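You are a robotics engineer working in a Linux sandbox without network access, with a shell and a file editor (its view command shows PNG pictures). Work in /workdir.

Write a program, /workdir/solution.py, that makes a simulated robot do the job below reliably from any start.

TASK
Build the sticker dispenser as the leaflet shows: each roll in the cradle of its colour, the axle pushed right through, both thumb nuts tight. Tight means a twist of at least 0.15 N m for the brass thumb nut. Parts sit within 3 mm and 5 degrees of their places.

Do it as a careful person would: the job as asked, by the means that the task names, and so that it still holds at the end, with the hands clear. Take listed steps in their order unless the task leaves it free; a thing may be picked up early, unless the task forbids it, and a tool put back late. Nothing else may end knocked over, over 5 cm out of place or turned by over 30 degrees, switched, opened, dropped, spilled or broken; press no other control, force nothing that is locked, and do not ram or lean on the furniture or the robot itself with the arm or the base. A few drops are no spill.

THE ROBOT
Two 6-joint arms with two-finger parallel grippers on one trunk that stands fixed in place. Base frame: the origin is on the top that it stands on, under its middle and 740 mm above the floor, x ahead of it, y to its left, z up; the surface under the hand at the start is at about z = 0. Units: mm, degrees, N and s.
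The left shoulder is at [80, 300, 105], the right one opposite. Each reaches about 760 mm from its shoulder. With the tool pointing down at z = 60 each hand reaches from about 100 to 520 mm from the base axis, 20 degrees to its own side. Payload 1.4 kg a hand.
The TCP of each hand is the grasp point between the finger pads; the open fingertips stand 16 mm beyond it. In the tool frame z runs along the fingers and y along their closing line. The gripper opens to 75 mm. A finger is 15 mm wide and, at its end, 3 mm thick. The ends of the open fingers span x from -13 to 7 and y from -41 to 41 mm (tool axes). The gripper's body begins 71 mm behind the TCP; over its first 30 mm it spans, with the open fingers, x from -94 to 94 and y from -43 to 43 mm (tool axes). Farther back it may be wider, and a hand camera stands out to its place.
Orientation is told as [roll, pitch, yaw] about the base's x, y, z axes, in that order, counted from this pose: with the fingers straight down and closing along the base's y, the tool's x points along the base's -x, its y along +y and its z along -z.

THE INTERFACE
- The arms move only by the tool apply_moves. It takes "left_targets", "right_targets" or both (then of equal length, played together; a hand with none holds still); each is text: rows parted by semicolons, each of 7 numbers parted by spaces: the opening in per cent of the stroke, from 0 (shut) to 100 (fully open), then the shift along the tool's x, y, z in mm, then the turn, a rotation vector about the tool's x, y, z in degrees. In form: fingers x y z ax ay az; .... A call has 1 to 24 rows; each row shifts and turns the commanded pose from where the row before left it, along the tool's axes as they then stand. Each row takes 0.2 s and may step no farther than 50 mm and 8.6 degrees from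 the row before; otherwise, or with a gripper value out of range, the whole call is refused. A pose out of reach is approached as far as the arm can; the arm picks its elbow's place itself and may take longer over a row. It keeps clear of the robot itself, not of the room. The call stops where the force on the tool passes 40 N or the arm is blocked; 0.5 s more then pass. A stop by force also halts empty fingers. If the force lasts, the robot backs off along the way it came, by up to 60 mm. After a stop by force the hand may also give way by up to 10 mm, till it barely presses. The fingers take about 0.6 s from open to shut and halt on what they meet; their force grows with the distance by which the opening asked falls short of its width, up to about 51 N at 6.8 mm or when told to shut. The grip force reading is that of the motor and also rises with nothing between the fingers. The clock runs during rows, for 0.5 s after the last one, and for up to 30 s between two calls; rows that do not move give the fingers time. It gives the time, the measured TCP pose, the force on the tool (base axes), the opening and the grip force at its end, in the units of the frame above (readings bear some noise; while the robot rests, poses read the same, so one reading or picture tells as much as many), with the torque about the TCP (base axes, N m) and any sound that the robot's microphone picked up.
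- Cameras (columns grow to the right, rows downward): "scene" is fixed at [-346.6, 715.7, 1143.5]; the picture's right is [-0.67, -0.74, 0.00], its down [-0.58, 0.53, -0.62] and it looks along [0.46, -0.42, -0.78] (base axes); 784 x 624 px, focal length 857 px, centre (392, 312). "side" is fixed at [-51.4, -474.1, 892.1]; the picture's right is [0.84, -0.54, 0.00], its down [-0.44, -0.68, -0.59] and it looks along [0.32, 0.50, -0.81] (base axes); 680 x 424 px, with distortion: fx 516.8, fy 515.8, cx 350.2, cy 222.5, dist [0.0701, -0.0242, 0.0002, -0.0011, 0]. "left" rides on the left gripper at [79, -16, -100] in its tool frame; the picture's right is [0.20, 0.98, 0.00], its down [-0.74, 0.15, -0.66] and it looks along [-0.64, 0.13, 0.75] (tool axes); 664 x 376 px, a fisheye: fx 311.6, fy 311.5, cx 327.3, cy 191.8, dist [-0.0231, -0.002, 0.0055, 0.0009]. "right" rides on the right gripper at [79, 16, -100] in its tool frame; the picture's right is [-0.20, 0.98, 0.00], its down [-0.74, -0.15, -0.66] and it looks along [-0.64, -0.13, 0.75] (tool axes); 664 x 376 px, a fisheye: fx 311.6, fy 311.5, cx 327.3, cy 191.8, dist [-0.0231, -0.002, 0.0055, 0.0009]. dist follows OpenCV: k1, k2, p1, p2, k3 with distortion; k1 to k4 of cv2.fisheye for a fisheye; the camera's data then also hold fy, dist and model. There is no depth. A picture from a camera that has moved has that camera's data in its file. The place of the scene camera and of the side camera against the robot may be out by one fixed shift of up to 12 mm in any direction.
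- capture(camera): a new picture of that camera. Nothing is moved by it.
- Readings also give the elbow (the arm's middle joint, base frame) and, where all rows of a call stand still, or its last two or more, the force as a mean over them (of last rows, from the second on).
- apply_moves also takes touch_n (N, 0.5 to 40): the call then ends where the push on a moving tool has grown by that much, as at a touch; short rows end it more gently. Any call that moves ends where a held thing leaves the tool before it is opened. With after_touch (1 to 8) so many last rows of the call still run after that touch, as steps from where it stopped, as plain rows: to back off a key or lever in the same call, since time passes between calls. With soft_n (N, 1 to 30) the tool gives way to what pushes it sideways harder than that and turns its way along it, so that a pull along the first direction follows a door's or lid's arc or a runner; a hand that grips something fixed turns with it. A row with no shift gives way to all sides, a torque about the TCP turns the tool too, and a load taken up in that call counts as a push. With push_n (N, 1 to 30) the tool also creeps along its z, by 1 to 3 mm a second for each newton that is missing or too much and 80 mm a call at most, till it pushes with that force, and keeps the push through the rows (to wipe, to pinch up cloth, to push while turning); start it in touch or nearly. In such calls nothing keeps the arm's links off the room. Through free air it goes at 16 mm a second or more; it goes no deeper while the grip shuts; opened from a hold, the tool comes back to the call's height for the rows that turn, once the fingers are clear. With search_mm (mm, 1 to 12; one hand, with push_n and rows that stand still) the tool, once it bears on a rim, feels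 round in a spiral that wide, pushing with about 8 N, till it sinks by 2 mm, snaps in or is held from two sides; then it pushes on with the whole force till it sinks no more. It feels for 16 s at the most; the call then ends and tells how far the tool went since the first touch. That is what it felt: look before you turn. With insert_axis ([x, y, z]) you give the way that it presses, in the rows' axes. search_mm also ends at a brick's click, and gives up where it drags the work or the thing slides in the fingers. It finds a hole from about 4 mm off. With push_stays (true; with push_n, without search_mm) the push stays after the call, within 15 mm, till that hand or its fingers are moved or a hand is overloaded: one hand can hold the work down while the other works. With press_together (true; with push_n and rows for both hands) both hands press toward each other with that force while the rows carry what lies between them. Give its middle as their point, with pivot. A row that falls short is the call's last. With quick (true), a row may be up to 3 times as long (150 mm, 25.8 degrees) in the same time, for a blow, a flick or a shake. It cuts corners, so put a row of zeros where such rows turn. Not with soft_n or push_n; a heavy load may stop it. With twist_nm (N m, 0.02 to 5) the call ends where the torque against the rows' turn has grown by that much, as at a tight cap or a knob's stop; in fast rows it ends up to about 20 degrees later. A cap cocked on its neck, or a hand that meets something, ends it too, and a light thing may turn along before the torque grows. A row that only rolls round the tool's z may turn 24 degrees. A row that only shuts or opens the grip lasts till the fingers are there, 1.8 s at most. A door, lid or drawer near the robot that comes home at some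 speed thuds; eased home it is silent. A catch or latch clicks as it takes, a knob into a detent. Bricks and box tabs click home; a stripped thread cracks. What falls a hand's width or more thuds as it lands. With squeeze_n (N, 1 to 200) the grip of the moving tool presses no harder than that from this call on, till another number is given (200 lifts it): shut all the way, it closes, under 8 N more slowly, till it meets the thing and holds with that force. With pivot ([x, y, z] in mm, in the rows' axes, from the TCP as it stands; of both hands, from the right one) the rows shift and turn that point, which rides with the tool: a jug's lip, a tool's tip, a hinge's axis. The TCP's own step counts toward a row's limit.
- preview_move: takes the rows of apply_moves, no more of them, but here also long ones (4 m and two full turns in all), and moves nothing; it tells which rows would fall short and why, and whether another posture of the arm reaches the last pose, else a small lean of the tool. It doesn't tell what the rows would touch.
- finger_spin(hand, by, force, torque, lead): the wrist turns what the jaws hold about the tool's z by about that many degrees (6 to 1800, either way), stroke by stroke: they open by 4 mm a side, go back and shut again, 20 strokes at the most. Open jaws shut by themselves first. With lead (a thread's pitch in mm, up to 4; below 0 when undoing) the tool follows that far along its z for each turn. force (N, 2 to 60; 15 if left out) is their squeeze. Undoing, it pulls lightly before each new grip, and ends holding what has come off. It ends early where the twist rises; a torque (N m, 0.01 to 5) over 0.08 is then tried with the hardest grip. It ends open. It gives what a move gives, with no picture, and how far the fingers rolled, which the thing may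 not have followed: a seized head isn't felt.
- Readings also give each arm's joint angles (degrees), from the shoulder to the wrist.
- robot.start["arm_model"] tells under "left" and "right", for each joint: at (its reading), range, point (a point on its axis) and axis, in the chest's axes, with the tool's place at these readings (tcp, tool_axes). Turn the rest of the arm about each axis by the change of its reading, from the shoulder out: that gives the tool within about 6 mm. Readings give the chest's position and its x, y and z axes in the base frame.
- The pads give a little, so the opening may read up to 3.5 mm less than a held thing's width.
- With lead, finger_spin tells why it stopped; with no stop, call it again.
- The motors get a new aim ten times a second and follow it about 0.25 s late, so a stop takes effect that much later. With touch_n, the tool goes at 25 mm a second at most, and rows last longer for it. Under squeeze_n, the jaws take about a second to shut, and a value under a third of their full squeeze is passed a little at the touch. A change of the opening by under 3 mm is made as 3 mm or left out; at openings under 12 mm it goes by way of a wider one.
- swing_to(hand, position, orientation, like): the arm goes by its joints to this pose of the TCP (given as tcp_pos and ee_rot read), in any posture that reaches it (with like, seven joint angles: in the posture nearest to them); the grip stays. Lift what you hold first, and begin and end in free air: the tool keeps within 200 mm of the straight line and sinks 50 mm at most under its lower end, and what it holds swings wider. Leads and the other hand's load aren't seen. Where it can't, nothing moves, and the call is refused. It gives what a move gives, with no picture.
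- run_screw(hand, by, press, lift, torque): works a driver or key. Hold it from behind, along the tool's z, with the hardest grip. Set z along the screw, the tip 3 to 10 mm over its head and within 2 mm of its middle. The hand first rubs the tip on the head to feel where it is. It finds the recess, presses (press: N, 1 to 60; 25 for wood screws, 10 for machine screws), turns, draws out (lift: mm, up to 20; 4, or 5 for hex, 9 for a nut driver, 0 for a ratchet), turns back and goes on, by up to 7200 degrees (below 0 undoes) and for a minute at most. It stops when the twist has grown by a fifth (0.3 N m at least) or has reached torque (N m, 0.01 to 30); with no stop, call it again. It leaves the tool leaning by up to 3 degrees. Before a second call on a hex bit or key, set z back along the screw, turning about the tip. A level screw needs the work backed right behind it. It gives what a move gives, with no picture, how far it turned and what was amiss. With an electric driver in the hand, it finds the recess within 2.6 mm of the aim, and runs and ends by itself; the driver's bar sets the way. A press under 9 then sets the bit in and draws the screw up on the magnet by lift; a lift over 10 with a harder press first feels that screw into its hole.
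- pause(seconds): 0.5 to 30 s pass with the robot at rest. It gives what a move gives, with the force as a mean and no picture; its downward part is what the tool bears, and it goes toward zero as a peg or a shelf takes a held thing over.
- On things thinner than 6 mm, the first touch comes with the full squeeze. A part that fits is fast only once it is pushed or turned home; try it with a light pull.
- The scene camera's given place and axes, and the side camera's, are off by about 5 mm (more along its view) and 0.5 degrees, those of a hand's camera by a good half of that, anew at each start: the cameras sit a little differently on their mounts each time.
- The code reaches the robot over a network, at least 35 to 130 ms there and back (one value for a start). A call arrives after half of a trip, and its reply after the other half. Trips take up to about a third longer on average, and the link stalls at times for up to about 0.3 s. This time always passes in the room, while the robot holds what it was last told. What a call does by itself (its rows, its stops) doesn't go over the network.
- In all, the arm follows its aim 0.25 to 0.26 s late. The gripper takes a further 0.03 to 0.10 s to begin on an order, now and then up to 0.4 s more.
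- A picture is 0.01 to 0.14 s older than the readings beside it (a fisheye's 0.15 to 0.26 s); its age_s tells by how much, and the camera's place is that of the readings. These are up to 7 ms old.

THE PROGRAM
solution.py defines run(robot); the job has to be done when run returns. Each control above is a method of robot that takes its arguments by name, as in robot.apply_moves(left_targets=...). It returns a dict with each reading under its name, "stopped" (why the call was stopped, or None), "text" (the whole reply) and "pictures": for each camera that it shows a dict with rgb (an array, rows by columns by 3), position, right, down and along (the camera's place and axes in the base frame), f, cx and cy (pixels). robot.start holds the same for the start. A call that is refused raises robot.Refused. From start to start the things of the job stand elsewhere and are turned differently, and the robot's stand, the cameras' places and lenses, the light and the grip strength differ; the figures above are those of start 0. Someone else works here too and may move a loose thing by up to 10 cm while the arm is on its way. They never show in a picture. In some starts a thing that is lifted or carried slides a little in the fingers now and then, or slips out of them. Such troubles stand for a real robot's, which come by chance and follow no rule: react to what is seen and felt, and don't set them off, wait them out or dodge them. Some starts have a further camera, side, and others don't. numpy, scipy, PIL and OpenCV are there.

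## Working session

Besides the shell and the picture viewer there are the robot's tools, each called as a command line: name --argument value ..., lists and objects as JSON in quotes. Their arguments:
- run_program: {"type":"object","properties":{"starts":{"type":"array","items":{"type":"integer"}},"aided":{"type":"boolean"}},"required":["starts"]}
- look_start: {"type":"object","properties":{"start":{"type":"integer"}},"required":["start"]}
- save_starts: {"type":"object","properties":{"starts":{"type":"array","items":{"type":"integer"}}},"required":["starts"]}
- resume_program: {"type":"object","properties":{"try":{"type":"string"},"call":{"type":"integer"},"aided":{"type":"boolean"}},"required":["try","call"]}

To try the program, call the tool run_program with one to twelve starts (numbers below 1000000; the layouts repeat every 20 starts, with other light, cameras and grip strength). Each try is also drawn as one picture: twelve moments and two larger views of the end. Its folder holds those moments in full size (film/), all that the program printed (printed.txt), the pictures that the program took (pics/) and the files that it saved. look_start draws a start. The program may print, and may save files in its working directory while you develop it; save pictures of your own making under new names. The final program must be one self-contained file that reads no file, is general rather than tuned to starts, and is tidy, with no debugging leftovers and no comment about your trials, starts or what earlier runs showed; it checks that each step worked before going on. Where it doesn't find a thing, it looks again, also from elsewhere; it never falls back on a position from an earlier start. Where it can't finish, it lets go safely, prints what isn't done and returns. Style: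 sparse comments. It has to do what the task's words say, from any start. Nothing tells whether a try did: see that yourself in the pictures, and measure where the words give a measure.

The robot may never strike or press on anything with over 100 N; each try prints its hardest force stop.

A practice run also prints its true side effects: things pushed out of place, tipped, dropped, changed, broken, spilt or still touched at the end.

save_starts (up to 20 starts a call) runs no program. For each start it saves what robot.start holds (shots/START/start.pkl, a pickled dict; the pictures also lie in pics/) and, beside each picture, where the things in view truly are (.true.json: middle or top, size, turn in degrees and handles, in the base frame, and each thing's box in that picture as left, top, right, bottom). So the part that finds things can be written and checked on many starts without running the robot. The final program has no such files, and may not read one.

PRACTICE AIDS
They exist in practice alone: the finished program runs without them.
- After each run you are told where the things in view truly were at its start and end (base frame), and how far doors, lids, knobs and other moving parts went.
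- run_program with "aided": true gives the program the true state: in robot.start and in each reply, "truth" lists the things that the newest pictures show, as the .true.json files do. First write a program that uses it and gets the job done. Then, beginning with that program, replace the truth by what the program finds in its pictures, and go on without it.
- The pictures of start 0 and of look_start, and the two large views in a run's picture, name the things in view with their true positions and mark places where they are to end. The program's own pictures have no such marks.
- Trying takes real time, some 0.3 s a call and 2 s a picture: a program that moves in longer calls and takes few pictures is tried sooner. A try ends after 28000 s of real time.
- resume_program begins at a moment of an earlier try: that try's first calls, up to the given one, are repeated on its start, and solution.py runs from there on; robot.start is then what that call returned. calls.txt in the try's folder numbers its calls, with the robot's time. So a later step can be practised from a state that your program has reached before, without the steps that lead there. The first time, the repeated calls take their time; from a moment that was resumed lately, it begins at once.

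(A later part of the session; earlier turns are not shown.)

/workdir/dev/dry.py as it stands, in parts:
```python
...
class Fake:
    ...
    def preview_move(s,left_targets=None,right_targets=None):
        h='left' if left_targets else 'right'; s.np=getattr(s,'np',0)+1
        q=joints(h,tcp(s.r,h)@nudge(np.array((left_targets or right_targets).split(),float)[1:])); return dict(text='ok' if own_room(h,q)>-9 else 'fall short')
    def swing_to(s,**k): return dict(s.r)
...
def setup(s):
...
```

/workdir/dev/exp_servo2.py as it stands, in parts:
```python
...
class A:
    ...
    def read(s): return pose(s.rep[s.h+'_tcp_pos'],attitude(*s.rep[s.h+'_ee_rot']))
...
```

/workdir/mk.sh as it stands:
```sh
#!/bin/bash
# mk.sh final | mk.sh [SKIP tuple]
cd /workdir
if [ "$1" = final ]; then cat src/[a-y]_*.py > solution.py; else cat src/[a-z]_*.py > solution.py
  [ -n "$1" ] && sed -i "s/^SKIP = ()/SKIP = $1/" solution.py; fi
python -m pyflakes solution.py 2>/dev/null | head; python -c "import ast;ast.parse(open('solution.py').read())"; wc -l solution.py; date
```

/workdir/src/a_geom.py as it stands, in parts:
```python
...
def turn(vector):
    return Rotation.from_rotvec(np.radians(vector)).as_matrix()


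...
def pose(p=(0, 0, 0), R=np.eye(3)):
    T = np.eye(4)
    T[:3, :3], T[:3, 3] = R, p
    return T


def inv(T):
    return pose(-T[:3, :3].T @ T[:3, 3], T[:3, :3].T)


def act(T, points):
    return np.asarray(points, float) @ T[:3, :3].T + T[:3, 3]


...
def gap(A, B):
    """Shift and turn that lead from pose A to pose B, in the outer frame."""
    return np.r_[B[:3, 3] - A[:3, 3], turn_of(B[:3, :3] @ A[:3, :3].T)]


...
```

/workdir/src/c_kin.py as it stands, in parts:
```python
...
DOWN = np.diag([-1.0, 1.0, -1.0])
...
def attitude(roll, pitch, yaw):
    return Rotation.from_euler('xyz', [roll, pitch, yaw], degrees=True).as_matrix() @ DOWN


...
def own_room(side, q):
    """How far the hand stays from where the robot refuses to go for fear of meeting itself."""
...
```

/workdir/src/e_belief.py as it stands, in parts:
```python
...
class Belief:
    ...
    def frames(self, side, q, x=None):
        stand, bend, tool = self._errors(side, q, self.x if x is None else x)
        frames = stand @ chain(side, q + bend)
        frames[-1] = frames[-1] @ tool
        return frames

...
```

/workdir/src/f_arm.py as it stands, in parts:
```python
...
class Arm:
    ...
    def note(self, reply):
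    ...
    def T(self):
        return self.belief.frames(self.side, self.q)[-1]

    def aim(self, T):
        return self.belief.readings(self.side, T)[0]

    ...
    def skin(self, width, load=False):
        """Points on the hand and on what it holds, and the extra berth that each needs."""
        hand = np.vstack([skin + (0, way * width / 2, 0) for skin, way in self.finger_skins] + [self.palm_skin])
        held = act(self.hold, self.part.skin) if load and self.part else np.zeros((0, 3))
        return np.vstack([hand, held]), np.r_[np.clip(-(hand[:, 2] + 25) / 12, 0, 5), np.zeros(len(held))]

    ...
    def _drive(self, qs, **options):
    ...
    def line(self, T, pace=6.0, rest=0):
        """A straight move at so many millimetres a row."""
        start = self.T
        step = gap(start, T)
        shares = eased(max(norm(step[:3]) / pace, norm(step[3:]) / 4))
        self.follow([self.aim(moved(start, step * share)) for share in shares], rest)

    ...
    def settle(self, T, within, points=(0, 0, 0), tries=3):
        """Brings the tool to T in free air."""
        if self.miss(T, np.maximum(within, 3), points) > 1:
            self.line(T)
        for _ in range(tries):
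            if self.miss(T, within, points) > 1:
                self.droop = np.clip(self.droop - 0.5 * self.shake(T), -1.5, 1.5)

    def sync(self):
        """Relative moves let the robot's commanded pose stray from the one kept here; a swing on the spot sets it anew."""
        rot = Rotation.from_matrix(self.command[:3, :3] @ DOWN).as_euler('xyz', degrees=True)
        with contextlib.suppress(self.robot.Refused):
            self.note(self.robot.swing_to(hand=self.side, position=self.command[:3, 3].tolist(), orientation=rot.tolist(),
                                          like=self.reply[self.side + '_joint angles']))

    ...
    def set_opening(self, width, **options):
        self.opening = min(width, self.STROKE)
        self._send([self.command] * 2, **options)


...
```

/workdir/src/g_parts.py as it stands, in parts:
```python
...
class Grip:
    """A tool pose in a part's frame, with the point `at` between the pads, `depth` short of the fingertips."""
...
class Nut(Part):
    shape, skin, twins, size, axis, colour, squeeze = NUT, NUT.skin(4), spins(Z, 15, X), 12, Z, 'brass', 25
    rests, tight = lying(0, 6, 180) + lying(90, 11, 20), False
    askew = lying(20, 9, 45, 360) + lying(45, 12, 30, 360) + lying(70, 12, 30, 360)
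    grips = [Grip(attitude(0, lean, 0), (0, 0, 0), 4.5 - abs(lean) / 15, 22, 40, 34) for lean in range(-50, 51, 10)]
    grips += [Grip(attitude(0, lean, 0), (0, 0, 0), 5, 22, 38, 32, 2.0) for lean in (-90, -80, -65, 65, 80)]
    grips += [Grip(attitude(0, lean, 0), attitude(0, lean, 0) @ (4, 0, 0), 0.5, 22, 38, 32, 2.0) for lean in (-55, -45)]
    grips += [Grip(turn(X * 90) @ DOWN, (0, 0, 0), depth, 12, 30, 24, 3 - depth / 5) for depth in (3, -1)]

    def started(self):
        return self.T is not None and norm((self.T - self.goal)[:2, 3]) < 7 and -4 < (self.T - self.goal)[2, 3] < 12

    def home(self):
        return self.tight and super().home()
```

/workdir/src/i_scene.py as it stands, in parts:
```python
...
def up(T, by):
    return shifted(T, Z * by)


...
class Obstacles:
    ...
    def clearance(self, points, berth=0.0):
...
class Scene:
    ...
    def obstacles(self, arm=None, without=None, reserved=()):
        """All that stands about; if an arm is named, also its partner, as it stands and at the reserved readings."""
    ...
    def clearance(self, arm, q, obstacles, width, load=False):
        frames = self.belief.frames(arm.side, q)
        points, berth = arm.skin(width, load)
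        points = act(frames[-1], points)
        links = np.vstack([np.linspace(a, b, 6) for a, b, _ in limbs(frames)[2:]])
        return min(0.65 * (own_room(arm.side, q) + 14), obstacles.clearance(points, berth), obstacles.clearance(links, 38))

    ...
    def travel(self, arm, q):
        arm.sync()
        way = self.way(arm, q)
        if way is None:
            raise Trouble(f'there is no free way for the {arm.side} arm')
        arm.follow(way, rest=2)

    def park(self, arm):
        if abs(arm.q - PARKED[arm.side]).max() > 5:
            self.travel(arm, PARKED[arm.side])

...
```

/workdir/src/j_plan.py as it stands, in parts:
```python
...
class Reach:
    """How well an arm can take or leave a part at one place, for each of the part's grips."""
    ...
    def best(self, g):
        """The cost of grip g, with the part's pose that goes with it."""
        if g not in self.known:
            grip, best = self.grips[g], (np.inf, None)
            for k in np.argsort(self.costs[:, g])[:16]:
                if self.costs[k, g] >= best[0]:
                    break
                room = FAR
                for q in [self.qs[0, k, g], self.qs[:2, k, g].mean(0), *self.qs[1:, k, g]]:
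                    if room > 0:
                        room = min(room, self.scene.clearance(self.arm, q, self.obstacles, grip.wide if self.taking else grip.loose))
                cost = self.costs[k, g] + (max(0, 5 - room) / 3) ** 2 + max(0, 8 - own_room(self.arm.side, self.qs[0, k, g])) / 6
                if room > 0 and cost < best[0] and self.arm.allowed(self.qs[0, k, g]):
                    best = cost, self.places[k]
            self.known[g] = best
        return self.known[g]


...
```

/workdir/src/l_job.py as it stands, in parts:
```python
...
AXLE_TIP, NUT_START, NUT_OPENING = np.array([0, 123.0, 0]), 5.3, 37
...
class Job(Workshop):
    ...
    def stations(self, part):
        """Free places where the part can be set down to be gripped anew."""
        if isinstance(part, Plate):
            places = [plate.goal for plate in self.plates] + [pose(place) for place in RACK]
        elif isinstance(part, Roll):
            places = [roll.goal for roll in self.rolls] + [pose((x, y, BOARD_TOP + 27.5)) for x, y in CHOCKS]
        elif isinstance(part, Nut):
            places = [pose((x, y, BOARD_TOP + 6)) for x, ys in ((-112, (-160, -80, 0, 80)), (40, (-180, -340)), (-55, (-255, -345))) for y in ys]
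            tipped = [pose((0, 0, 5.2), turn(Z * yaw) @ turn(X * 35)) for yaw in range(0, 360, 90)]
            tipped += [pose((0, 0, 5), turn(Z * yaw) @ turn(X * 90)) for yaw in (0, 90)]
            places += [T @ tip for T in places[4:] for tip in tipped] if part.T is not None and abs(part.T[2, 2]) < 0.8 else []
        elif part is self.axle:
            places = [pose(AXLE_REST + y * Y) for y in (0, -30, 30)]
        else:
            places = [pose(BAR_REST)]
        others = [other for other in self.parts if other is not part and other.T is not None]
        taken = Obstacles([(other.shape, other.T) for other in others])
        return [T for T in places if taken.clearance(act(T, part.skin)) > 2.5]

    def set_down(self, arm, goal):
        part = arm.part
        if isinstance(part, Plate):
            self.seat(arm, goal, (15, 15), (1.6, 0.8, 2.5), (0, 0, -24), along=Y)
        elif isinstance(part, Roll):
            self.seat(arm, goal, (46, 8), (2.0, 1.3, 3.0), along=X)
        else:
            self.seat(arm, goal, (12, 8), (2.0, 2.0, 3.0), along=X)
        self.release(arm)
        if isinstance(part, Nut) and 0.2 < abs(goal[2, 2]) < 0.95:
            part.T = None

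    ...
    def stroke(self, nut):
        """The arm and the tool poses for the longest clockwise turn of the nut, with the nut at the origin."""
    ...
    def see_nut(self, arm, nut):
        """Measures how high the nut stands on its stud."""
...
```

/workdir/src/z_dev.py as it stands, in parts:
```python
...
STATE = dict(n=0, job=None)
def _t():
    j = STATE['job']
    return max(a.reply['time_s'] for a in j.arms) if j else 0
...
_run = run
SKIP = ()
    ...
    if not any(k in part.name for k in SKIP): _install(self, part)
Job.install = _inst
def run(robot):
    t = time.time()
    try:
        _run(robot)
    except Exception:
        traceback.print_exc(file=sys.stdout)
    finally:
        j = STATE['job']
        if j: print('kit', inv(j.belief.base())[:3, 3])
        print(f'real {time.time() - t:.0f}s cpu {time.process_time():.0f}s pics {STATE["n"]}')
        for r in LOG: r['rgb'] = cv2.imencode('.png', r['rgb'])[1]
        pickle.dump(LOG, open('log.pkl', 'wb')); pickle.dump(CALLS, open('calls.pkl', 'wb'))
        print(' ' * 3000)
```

```bash
cd /workdir && cat > dev/t4.py <<'E'
exec(open('/workdir/dev/dry.py').read().split("if __name__")[0])
s,k=int(sys.argv[1]),int(sys.argv[2]); j=setup(s)
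for a in j.arms: j.park(a)
for p in j.plates+j.rolls+[j.axle,j.bar]: p.T=p.goal
n=j.nuts[k]; ob=j.obstacles(without=n); print(n.T[:3,3])
for arm in j.arms:
    r=Reach(j,arm,n,n.T,True,ob); print(arm.side,np.isfinite(r.costs).sum(0))
    rows=[]
    for g,grip in enumerate(n.grips):
        for k in np.flatnonzero(np.isfinite(r.costs[:,g])):
                q=r.qs[0,k,g]; fr=j.belief.frames(arm.side,q); pts,berth=arm.skin(grip.wide); pts=act(fr[-1],pts)
                cl=[j.clearance(arm,qq,ob,grip.wide) for qq in r.qs[:,k,g]]
                rows.append((-min(cl),g,k,round(r.costs[k,g],1),q.round(0),np.round(cl,1),'own',np.round([own_room(arm.side,qq) for qq in r.qs[:,k,g]],1),'obs',round(ob.clearance(pts,berth),1),'low',pts[:,2].min().round(1)))
    for row in sorted(rows,key=lambda r:r[0])[:7]: print(*row[1:])
E
python dev/t4.py 15 0; python dev/t4.py 0 1
```

```text
[-155. -257.    6.]
left [10 10  8  6  0  0  0  2  2  2  2  0 10 10  2  2 10 10  0  0]
1 14 2.1 [-74.  56.  51.  62. -39. -71.] [-2.5  3.4  6.6] own [-10.6  23.2  -3.8] obs -2.5 low 0.6
7 2 0.9 [-72.  57.  50.  69. -20. 103.] [-3.7 23.4 15.2] own [ 9.3 25.5  9.4] obs -3.7 low 1.5
8 2 1.2 [-69.  56.  57.  62. -30. 101.] [-4.5 18.7 16.5] own [12.7 34.  12.7] obs -4.5 low 1.5
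2 15 1.1 [-78.  52.  56.  55. -25. -53.] [-4.7 13.  -2. ] own [-20.8   6.  -17.1] obs -4.7 low 0.7
2 16 1.0 [-79.  47.  65.  44. -19. -37.] [-4.7 12.3 -2. ] own [-21.3   4.9 -17.1] obs -4.7 low 0.7
2 17 1.0 [-81.  43.  71.  38. -12. -21.] [-5.1  6.2 -2.2] own [-21.9  -4.5 -17.4] obs -4.7 low 0.7
1 17 1.8 [-79.  36.  88.  19. -16. -20.] [-5.3  7.7 -0.9] own [-19.6  -0.1 -15.4] obs -5.3 low 0.6
right [ 0  0  9 13 16 19 21 20 20 21 21  0  0  0 12  5  0  0  0  0]
5 0 0.0 [ 34. -29. 151.  58.   0. -34.] [2.2 5.2 4.8] own [-10.7  -6.   -6.7] obs 3.2 low 1.5
7 0 0.5 [ 24.  -5. 143.  61.   8. -22.] [0.  9.3 4.1] own [-12.7   0.3  -7.7] obs 0.0 low 1.5
5 23 0.0 [ 30. -31. 152.  59.   0. -45.] [-0.4  1.   0.5] own [ -9.1 -12.4 -13.2] obs -0.4 low 1.5
6 0 0.1 [ 28. -17. 147.  59.   5. -27.] [-0.5  6.9  3.4] own [-14.7  -3.4  -8.8] obs 1.7 low 1.4
6 23 0.1 [ 21. -20. 149.  59.   6. -36.] [-0.6  9.5  6.3] own [ 1.   0.7 -4.3] obs -0.6 low 1.4
7 23 0.5 [ 16.  -9. 145.  61.  10. -29.] [-0.8 12.9 10.1] own [-3.1  5.8  1.6] obs -0.8 low 1.5
6 22 0.1 [ 16. -24. 151.  60.   7. -45.] [-2.4  2.6  0.1] own [ -8.  -10.  -13.8] obs -2.4 low 1.4
[-151. -351.   11.]
left [7 4 2 0 0 0 0 0 3 3 6 8 8 8 8 8 7 6 4 4]
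15 34 1.2 [-80.  44.  74.  31.   5.  82.] [-0.7  9.3  6.4] own [-4.6  0.2 -4.2] obs -0.7 low -3.7
11 22 1.1 [-77.  47.  69.  34.  -7.  79.] [-1.9 15.7 11.7] own [ 4.1 10.2  4.1] obs -1.9 low -2.8
14 34 1.7 [-86.  43.  76.  29.  23.  86.] [-3.3 -0.4 -2.7] own [-19.1 -14.6 -18.2] obs -1.7 low -4.7
15 33 2.4 [-80.  37.  97.   1.   3.  83.] [-4.4  9.4 10.4] own [-5.   0.4  2.7] obs -4.4 low -6.7
12 22 1.2 [-74.  52.  63.  39. -18.  75.] [-4.5 22.  12.5] own [ 7.5 19.8  7.5] obs -4.5 low -3.5
11 21 2.3 [-76.  39.  93.   4. -10.  80.] [-5.8 14.7 10. ] own [ 6.2 15.7  6.2] obs -5.8 low -6.0
13 22 2.4 [-70.  64.  44.  52. -34.  69.] [-5.8 19.9 11.9] own [12.  33.2 12. ] obs -5.8 low -4.1
right [11  6  0  0  0  0  0  0  2  3  4 14 16 16  8 15 14 10 12 12]
15 34 1.2 [ 56. -16. 148.  67. -25. -57.] [-0.7  3.5 -1.3] own [-11.8  -8.6 -16. ] obs -0.7 low -3.7
11 22 1.0 [ 46.  -9. 145.  67. -20. -50.] [-1.9 11.7  4.4] own [-2.3  4.  -7.3] obs -1.9 low -2.8
16 0 1.4 [  8.   9. 136.  69.   5.  -7.] [-1.9 10.4 -0.3] own [-17.    2.  -14.4] obs 2.8 low 10.2
16 1 1.7 [ -1.  10. 137.  69.  12.  10.] [-2.4  9.2 -0.9] own [-17.7   0.1 -15.3] obs -0.5 low 4.8
0 0 1.9 [  8.  16. 134.  70.   5.  -6.] [-3.  14.7  3.6] own [-8.8  8.7 -8.5] obs -3.0 low 7.1
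13 23 0.9 [ 20.   3. 139.  67.  -5. -24.] [-3.2 12.6  2.8] own [-13.2   5.4  -9.7] obs -3.2 low -0.2
16 23 1.8 [ 17.  12. 135.  71.  -2. -22.] [-4.  17.5  7.2] own [-4.4 12.9 -3. ] obs -4.0 low 5.4
```

```bash
cd /workdir && python - <<'E'
def sub(f,a,b,n=1):
    s=open(f).read(); assert s.count(a)>=1,(f,a); open(f,'w').write(s.replace(a,b))
sub('src/g_parts.py',"for depth in (3, -1)]","for depth in (3, -1, -4)]\n    grips += [Grip(attitude(0, lean, 0), (0, 0, 0), -abs(lean) / 30, 22, 32, 30, 2.5) for lean in range(-45, 46, 15)]")
sub('dev/t4.py',"for row in sorted(rows,key=lambda r:r[0])[:7]: print(*row[1:])","for row in sorted(rows,key=lambda r:r[0])[:5]+[r for r in rows if r[1] in (18,19,20)][:12*(s==0)]: print(*row[1:])")
E
python dev/t4.py 15 0; python dev/t4.py 0 1
```

```text
[-155. -257.    6.]
left [10 10  8  6  0  0  0  2  2  2  2  0 10 10  2  2 10 10  0  0  0 10  8  0  0  1  2  2]
25 2 2.1 [-74.  59.  44.  73. -15. 104.] [ 0.1 24.3 15. ] own [ 8.6 23.3  9.1] obs 0.1 low 5.3
26 2 1.2 [-69.  56.  56.  63. -30. 100.] [-2.1 20.9 18.5] own [14.4 36.3 14.5] obs -2.1 low 4.6
1 14 2.1 [-74.  56.  51.  62. -39. -71.] [-2.5  3.4  6.6] own [-10.6  23.2  -3.8] obs -2.5 low 0.6
22 15 1.1 [-78.  51.  56.  56. -25. -53.] [-2.6 14.6 -0.5] own [-18.    8.5 -14.7] obs -1.7 low 3.8
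22 16 1.0 [-79.  46.  66.  45. -19. -37.] [-3.1 14.  -0.5] own [-18.7   7.5 -14.8] obs -1.7 low 3.8
right [ 0  0  9 13 16 19 21 20 20 21 21  0  0  0 12  5  0  0  0  0  0  0  9 14 19 20 20 21]
24 0 0.0 [ 34. -30. 150.  59.   0. -34.] [2.6 5.6 4.7] own [-10.   -5.3  -6.7] obs 4.5 low 6.0
5 0 0.0 [ 34. -29. 151.  58.   0. -34.] [2.2 5.2 4.8] own [-10.7  -6.   -6.7] obs 3.2 low 1.5
25 23 0.3 [ 18. -15. 146.  61.   8. -32.] [ 0.8 14.4  9.5] own [-0.7  8.1  0.6] obs 0.8 low 5.3
26 0 1.0 [ 21.   6. 137.  65.  10. -18.] [ 0.7 14.5  7.3] own [-5.4  8.4 -2.7] obs 0.7 low 4.6
24 23 0.0 [ 30. -32. 151.  61.   0. -45.] [2.4 1.4 0.5] own [-10.2 -11.8 -13.3] obs 3.4 low 6.0
[-151. -351.   11.]
left [7 4 2 0 0 0 0 0 3 3 6 8 8 8 8 8 7 6 4 4 4 6 2 0 0 0 3 5]
15 34 1.2 [-80.  44.  74.  31.   5.  82.] [-0.7  9.3  6.4] own [-4.6  0.2 -4.2] obs -0.7 low -3.7
11 22 1.1 [-77.  47.  69.  34.  -7.  79.] [-1.9 15.7 11.7] own [ 4.1 10.2  4.1] obs -1.9 low -2.8
14 34 1.7 [-86.  43.  76.  29.  23.  86.] [-3.3 -0.4 -2.7] own [-19.1 -14.6 -18.2] obs -1.7 low -4.7
15 33 2.4 [-80.  37.  97.   1.   3.  83.] [-4.4  9.4 10.4] own [-5.   0.4  2.7] obs -4.4 low -6.7
12 22 1.2 [-74.  52.  63.  39. -18.  75.] [-4.5 22.  12.5] own [ 7.5 19.8  7.5] obs -4.5 low -3.5
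18 13 6.3 [-80.  38. 116. -49.  -9.  -2.] [-27.4 -28.3 -27.7] own [-29.  -16.6 -16.9] obs -27.4 low -58.3
18 14 4.0 [-81.  35. 103. -18.  -8.  -5.] [-20.9 -10.1  -7.9] own [-23.5 -15.9 -19.5] obs -20.9 low -18.9
18 15 2.3 [-82.  40.  83.  12.  -6.  -6.] [-12.5   1.3 -10.7] own [-33.3 -12.  -30.5] obs -3.5 low 4.5
18 16 1.3 [-82.  55.  50.  45.  -4.  -7.] [-19.5  -7.5 -16.8] own [-44.  -25.6 -39.8] obs -3.5 low 5.3
19 13 6.3 [-80.  37. 117. -49.  -9.  -3.] [-27.9 -28.2 -28.3] own [-28.7 -16.  -16.2] obs -27.9 low -57.3
19 14 4.0 [-81.  35. 104. -18.  -8.  -5.] [-18.9  -9.9  -5.9] own [-22.4 -15.7 -16.8] obs -18.9 low -16.9
19 15 2.3 [-82.  40.  84.  12.  -6.  -6.] [-11.4   2.3  -9.1] own [-31.5 -10.4 -28. ] obs -1.7 low 7.3
19 16 1.2 [-82.  54.  51.  45.  -4.  -7.] [-18.9  -5.9 -15.5] own [-43.1 -23.  -37.8] obs -0.2 low 8.8
20 13 6.3 [-80.  37. 118. -49.  -9.  -3.] [-28.3 -28.  -28.5] own [-28.4 -16.  -15.9] obs -28.3 low -56.5
20 14 4.0 [-81.  34. 105. -18.  -8.  -5.] [-17.4  -8.4  -4.4] own [-21.6 -15.4 -14.6] obs -17.4 low -15.4
20 15 2.3 [-82.  39.  84.  12.  -6.  -6.] [-10.5   3.2  -7.9] own [-30.2  -9.1 -26.1] obs 0.4 low 9.4
20 16 1.2 [-82.  53.  51.  45.  -4.  -7.] [-18.3  -4.6 -14.5] own [-42.2 -21.1 -36.2] obs 2.4 low 11.4
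right [11  6  0  0  0  0  0  0  2  3  4 14 16 16  8 15 14 10 12 12 12 10  0  0  0  0  2  4]
15 34 1.2 [ 56. -16. 148.  67. -25. -57.] [-0.7  3.5 -1.3] own [-11.8  -8.6 -16. ] obs -0.7 low -3.7
11 22 1.0 [ 46.  -9. 145.  67. -20. -50.] [-1.9 11.7  4.4] own [-2.3  4.  -7.3] obs -1.9 low -2.8
16 0 1.4 [  8.   9. 136.  69.   5.  -7.] [-1.9 10.4 -0.3] own [-17.    2.  -14.4] obs 2.8 low 10.2
16 1 1.7 [ -1.  10. 137.  69.  12.  10.] [-2.4  9.2 -0.9] own [-17.7   0.1 -15.3] obs -0.5 low 4.8
0 0 1.9 [  8.  16. 134.  70.   5.  -6.] [-3.  14.7  3.6] own [-8.8  8.7 -8.5] obs -3.0 low 7.1
18 18 0.7 [-12. -50. 156.  73.  -0. -78.] [-28.8 -29.7 -32. ] own [-58.4 -59.7 -63.3] obs -1.0 low 8.0
18 19 0.5 [-41. -37. 157.  70.  11. -48.] [-21.7 -25.5 -27.7] own [-47.5 -53.2 -56.7] obs -2.1 low 6.9
18 20 1.0 [-55. -16. 156.  66.  17. -31.] [-20.8 -15.8 -20.6] own [-40.5 -38.4 -45.7] obs -20.8 low 6.1
18 21 2.3 [-62.   6. 152.  63.  20. -21.] [-34.3 -34.6 -26.7] own [-35.8 -29.6 -35.8] obs -34.3 low 1.3
18 22 4.0 [-65.  27. 147.  63.  22. -13.] [-37.8 -35.8 -32.2] own [-34.6 -32.  -34.6] obs -34.8 low -30.3
18 23 6.3 [-66.  47. 141.  66.  23.  -7.] [-68.6 -67.6 -60.3] own [-34.7 -32.  -35. ] obs -34.5 low -59.0
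18 26 4.4 [ 71.  33. 133.  72. -16.  10.] [-27.2 -10.3 -10.6] own [-30.3 -16.  -30.3] obs -27.2 low -30.3
18 27 2.3 [ 70.  16. 139.  68. -14.  15.] [-11.1  -1.9 -10.3] own [-31.  -16.9 -29.8] obs -7.9 low 1.3
18 28 1.0 [ 66.  -2. 145.  65. -12.  21.] [-11.5   0.1  -6.4] own [-31.7 -13.9 -23.8] obs -2.9 low 6.1
18 29 0.3 [ 60. -21. 150.  64.  -8.  30.] [-8.9 -0.8 -6.1] own [-27.7 -15.2 -23.3] obs -2.1 low 6.9
18 30 0.0 [ 47. -39. 154.  66.  -0.  43.] [-12.7 -13.3 -14.8] own [-33.5 -34.4 -36.8] obs -1.0 low 8.0
18 31 0.7 [ 20. -51. 155.  70.  14.  69.] [-21.3 -22.6 -22. ] own [-46.8 -48.8 -47.8] obs -2.5 low 6.5
```

```bash
cd /workdir && python - <<'E'
def sub(f,a,b,n=1):
    s=open(f).read(); assert s.count(a)>=1,(f,a); open(f,'w').write(s.replace(a,b))
sub('src/g_parts.py',"    grips += [Grip(turn(X * 90) @ DOWN, (0, 0, 0), depth, 12, 30, 24, 3 - depth / 5) for depth in (3, -1, -4)]\n","")
sub('src/g_parts.py',"for lean in range(-45, 46, 15)]\n","for lean in range(-45, 46, 15)]\n    grips += [Grip(attitude(0, lean, 0), (0, 0, 0), 2.5, 22, 30, 29, 3.5) for lean in (-90, -80, -65, 65, 80)]\n")
sub('src/l_job.py',"            tipped += [pose((0, 0, 5), turn(Z * yaw) @ turn(X * 90)) for yaw in (0, 90)]\n","")
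sub('src/l_job.py',"0.2 < abs(goal[2, 2]) < 0.95","abs(goal[2, 2]) < 0.95")
sub('dev/t4.py',"+[r for r in rows if r[1] in (18,19,20)][:12*(s==0)]","")
sub('dev/dry.py',"own_room(h,q)>-9","own_room(h,q)>-1")
E
./mk.sh; python dev/t4.py 0 1;  export OMP_NUM_THREADS=1; (python dev/dry.py 0 & python dev/dry.py 15 5; wait) 2>&1 | cut -c1-260 | uniq
```

```text
1951 solution.py
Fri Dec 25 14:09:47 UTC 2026
[-151. -351.   11.]
left [7 4 2 0 0 0 0 0 3 3 6 8 8 8 8 8 7 6 6 2 0 0 0 3 5 8 8 8 8 8]
29 34 1.2 [-80.  44.  74.  31.   5.  82.] [1.3 9.4 6.8] own [-4.2  0.4 -3.6] obs 1.3 low 0.4
25 22 1.1 [-77.  47.  70.  34.  -7.  79.] [ 0.1 16.1 11.9] own [ 4.3 10.7  4.3] obs 0.1 low 1.3
15 34 1.2 [-80.  44.  74.  31.   5.  82.] [-0.7  9.3  6.4] own [-4.6  0.2 -4.2] obs -0.7 low -3.7
26 22 1.2 [-74.  51.  63.  39. -18.  75.] [-1.2 22.5 14.4] own [ 8.1 20.7  8.1] obs -1.2 low 0.7
29 33 2.4 [-80.  36.  97.   1.   3.  83.] [-1.4  9.9 10.9] own [-5.1  1.3  2.8] obs -1.4 low -2.1
right [11  6  0  0  0  0  0  0  2  3  4 14 16 16  8 15 14 10 10  0  0  0  0  2  4 14 14 16  8 13]
25 22 1.1 [ 46.  -9. 144.  68. -20. -50.] [ 0.1 11.5  4.7] own [-2.4  3.7 -6.8] obs 0.1 low 1.3
27 23 0.9 [ 20.   3. 139.  67.  -4. -24.] [-0.2 13.3  3.6] own [-12.1   6.5  -8.5] obs -0.2 low 3.1
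29 34 1.2 [ 56. -16. 148.  68. -25. -58.] [ 1.3  4.  -1.1] own [-12.   -7.9 -15.7] obs 1.3 low 0.4
26 22 1.2 [ 38.  -2. 141.  68. -16. -45.] [-1.2 17.4 10.3] own [ 7.4 12.8  1.9] obs -1.2 low 0.7
15 34 1.2 [ 56. -16. 148.  67. -25. -57.] [-0.7  3.5 -1.3] own [-11.8  -8.6 -16. ] obs -0.7 low -3.7
15 pur:r2.3 yel:r1.4 gre:r1.3 blu:r1.3 red:r1.7 ora:r1.3 axl:r3.6w19.6 W pee:l1.1 W thu:l8.9 Tl25 thu:r0.1 Tl25 previews 12 sim 294 cpu 6
Trying again: no hand can bring the thumb nut 2 to its place.
Trouble('the thumb nut 2 could not be put in its place')
0 pur:r3.7 yel:l1.9 gre:r2.3 blu:r1.4 red:r1.4 ora:r1.7 axl:r5.0w19.6 W pee:l1.1 W thu:l0.9 Tl25 previews 31 sim 277 cpu 10
5 pur:r0.1>[ -15. -300.] pur:l2.5 yel:l1.3 gre:r3.7 blu:l2.5 red:r2.7 ora:r1.6 axl:l3.9w19.6 W pee:l1.1 W thu:l0.3 Tl25 thu:r1.0>[ -55. -345.] thu:r0.3 Tl25 previews 23 sim 376 cpu 9
```

```bash
cd /workdir && python - <<'E'
def sub(f,a,b,n=1):
    s=open(f).read(); assert s.count(a)>=1,(f,a); open(f,'w').write(s.replace(a,b))
sub('src/l_job.py',"tipped = [pose((0, 0, 5.2), turn(Z * yaw) @ turn(X * 35)) for yaw in range(0, 360, 90)]","tipped = [pose((0, 0, z), turn(Z * yaw) @ turn(X * tilt)) for tilt, z in ((35, 5.2), (48, 6.2)) for yaw in range(0, 360, 90)]")
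sub('src/j_plan.py',"                    if room > 0:\n","                    if room > least:\n")
sub('src/j_plan.py',"if room > 0 and cost","if room > least and cost")
sub('src/j_plan.py',"grip, best = self.grips[g], (np.inf, None)","grip, best, least = self.grips[g], (np.inf, None), -1.5 * self.taking")
sub('src/j_plan.py',"(max(0, 5 - room) / 3) ** 2 + max(","(max(0, 5 - room) / 3) ** 2 + 4 * (room < 0)\n                cost += max(")
E
./mk.sh; export OMP_NUM_THREADS=1; (python dev/dry.py 0 3 & python dev/t5.py nut 1 24; wait) 2>&1 | cut -c1-260 | uniq; sed -n 8,45p src/j_plan.py
```

```text
1952 solution.py
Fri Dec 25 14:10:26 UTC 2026
4 [ -12. -382.] [ 318. -252.] [0.64 0.77 0.  ] thu:l5.0>[ -55. -255.] thu:r0.3 Tl25
16 [ -62. -252.] [ 268. -322.] [ 0. -1.  0.] thu:r2.2>[ -55. -255.] thu:r1.2 Tl25
15 [ -53. -330.] [ 227. -300.] [ 0.34 -0.94  0.  ] thu:l3.2>[  40. -180.] thu:l1.8 Tl25
0 pur:r3.7 yel:l1.9 gre:r2.3 blu:r1.4 red:r1.4 ora:r1.7 axl:r5.0w19.6 W pee:l1.1 W thu:l0.9 Tl25 thu:r15.3>[ -55. -255.] thu:r0.1 Tl25 previews 23 sim 321 cpu 8
3 pur:r3.7 yel:l1.4 gre:r2.2 blu:r2.4 red:r1.3 ora:r1.3 axl:r5.0w19.6 W pee:l1.1 W thu:r0.1>[-112. -160.] thu:l0.1 Tl25 thu:r4.2 Tl25 previews 9 sim 321 cpu 8
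15 [-234. -158.] [  46. -128.] [ 0.98 -0.17  0.  ] thu:r2.1>[ -55. -255.] there is no free way for the right arm
nut 23 24


class Reach:
    """How well an arm can take or leave a part at one place, for each of the part's grips."""

    def __init__(self, scene, arm, part, T, taking, obstacles, passing=lambda tools: [up(tools, 25)], extra=lambda tools: 0, grips=None):
        self.scene, self.arm, self.grips, self.taking, self.obstacles = scene, arm, grips or part.grips, taking, obstacles
        self.places = T @ part.twins
        tools = self.places[:, None] @ np.array([grip.T for grip in self.grips])
        self.qs, spares = scene.belief.readings(arm.side, np.array([tools, back(tools, 42), *passing(tools)]))
        spares = spares.min(0)
        lean = np.degrees(np.arccos(np.clip(-tools[..., 2, 2], -1, 1)))
        self.costs = (lean / 30) ** 2 + (np.maximum(0, 11 - spares) / 7) ** 2 + 0.2 * (self.qs[0, ..., 5] / 118) ** 2
        self.costs += stretch(self.qs[0]) * (0.4 if taking else 1) + extra(tools)
        self.costs += sum(1.5 * np.exp(-(abs(self.qs[0] - q).max(-1) / 14) ** 2) for q in arm.shunned)
        self.costs[(spares < 1.5) | (lean > 80)] = np.inf
        self.known = {}

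    def best(self, g):
        """The cost of grip g, with the part's pose that goes with it."""
        if g not in self.known:
            grip, best, least = self.grips[g], (np.inf, None), -1.5 * self.taking
            for k in np.argsort(self.costs[:, g])[:16]:
                if self.costs[k, g] >= best[0]:
                    break
                room = FAR
                for q in [self.qs[0, k, g], self.qs[:2, k, g].mean(0), *self.qs[1:, k, g]]:
                    if room > least:
                        room = min(room, self.scene.clearance(self.arm, q, self.obstacles, grip.wide if self.taking else grip.loose))
                cost = self.costs[k, g] + (max(0, 5 - room) / 3) ** 2 + 4 * (room < 0)
                cost += max(0, 8 - own_room(self.arm.side, self.qs[0, k, g])) / 6
                if room > least and cost < best[0] and self.arm.allowed(self.qs[0, k, g]):
                    best = cost, self.places[k]
            self.known[g] = best
        return self.known[g]


class Move:
```

```bash
cd /workdir && python - <<'E'
def sub(f,a,b,n=1):
    s=open(f).read(); assert s.count(a)>=1,(f,a); open(f,'w').write(s.replace(a,b))
sub('src/z_dev.py',"Job.install = _inst\n",'''Job.install = _inst
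_review = Job.review
def _rev(self, parts):
    if any(k in parts[0].name for k in SKIP): return True
    ok = _review(self, parts); print('REVIEW', ok); return ok
Job.review = _rev
_twist = Job.twist
def _tw(arm, poses, stride):
    s = gap(np.eye(4), inv(poses[0]) @ arm.T).round(1)
    r = _twist(arm, poses, stride); print('STROKE', arm.side, f'z {poses[0][2, 3] - 14:.1f} n {len(r[0])} torque {r[1]}', s); return r
Job.twist = staticmethod(_tw)
def diag(job):
    nut = job.nuts[1]; arm, tools = job.stroke(nut); arm.opening = NUT_OPENING
    job.travel(arm, arm.aim(up(pose(nut.T[:3, 3]) @ tools[0], 35)))
    for dz, tn in ((0, 0), (-3, 0), (2.5, 0), (-1.5, 0), (0, 0.2), (0, 0.3)):
        job.see_nut(arm, nut); poses = pose((*nut.goal[:2, 3], nut.T[2, 3] + dz)) @ tools
        arm.sync(); arm.settle(poses[0], (1.3, 1.3, 1.0), tries=2); s = gap(np.eye(4), inv(poses[0]) @ arm.T).round(1)
        arm.set_opening(0, squeeze_n=200); out = [arm.width]
        try:
            arm._drive([arm.aim(T) for T in poses[1:7]], **({'twist_nm': tn} if tn else {}))
        except Trouble as t: out.append(str(t))
        out.append(arm.reply[arm.side + '_wrist_torque'][2])
        for _ in range(2):
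            arm.note(job.robot.pause(seconds=1)); out.append(arm.reply[arm.side + '_wrist_torque'][2])
        print('DIAG', arm.side, dz, tn, f'z {nut.T[2, 3]:.1f}', s, out, gap(np.eye(4), inv(poses[0]) @ arm.T).round(1))
        arm.set_opening(NUT_OPENING); arm.sync(); arm.line(poses[0])
    arm.line(up(arm.T, 40)); job.park(arm)
DIAG = True
''')
sub('src/z_dev.py',"        _run(robot)\n","        _run(robot)\n        print('END', f'{_t():.0f}')\n        if DIAG and STATE['job'].nuts[1].tight: diag(STATE['job'])\n")
E
./mk.sh; sed -n '/def install/,/def review/p' src/l_job.py
```

```text
1981 solution.py
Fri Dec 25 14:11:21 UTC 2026
    def install(self, part):
        failures, failed = 0, False
        for arm in self.arms:
            arm.shunned = []
        for _ in range(14):
            try:
                if failed:
                    self.recover()
                failed = False
                if part.T is None and not self.find(part):
                    break
                if part.home():
                    return
                self.advance(part)
            except Trouble as trouble:
                print(f'Trying again: {trouble}.')
                failures, failed = failures + 1, True
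            if failures > 6:
                break
        raise Trouble(f'the {part.name} could not be put in its place')

    def review(self, parts):
```

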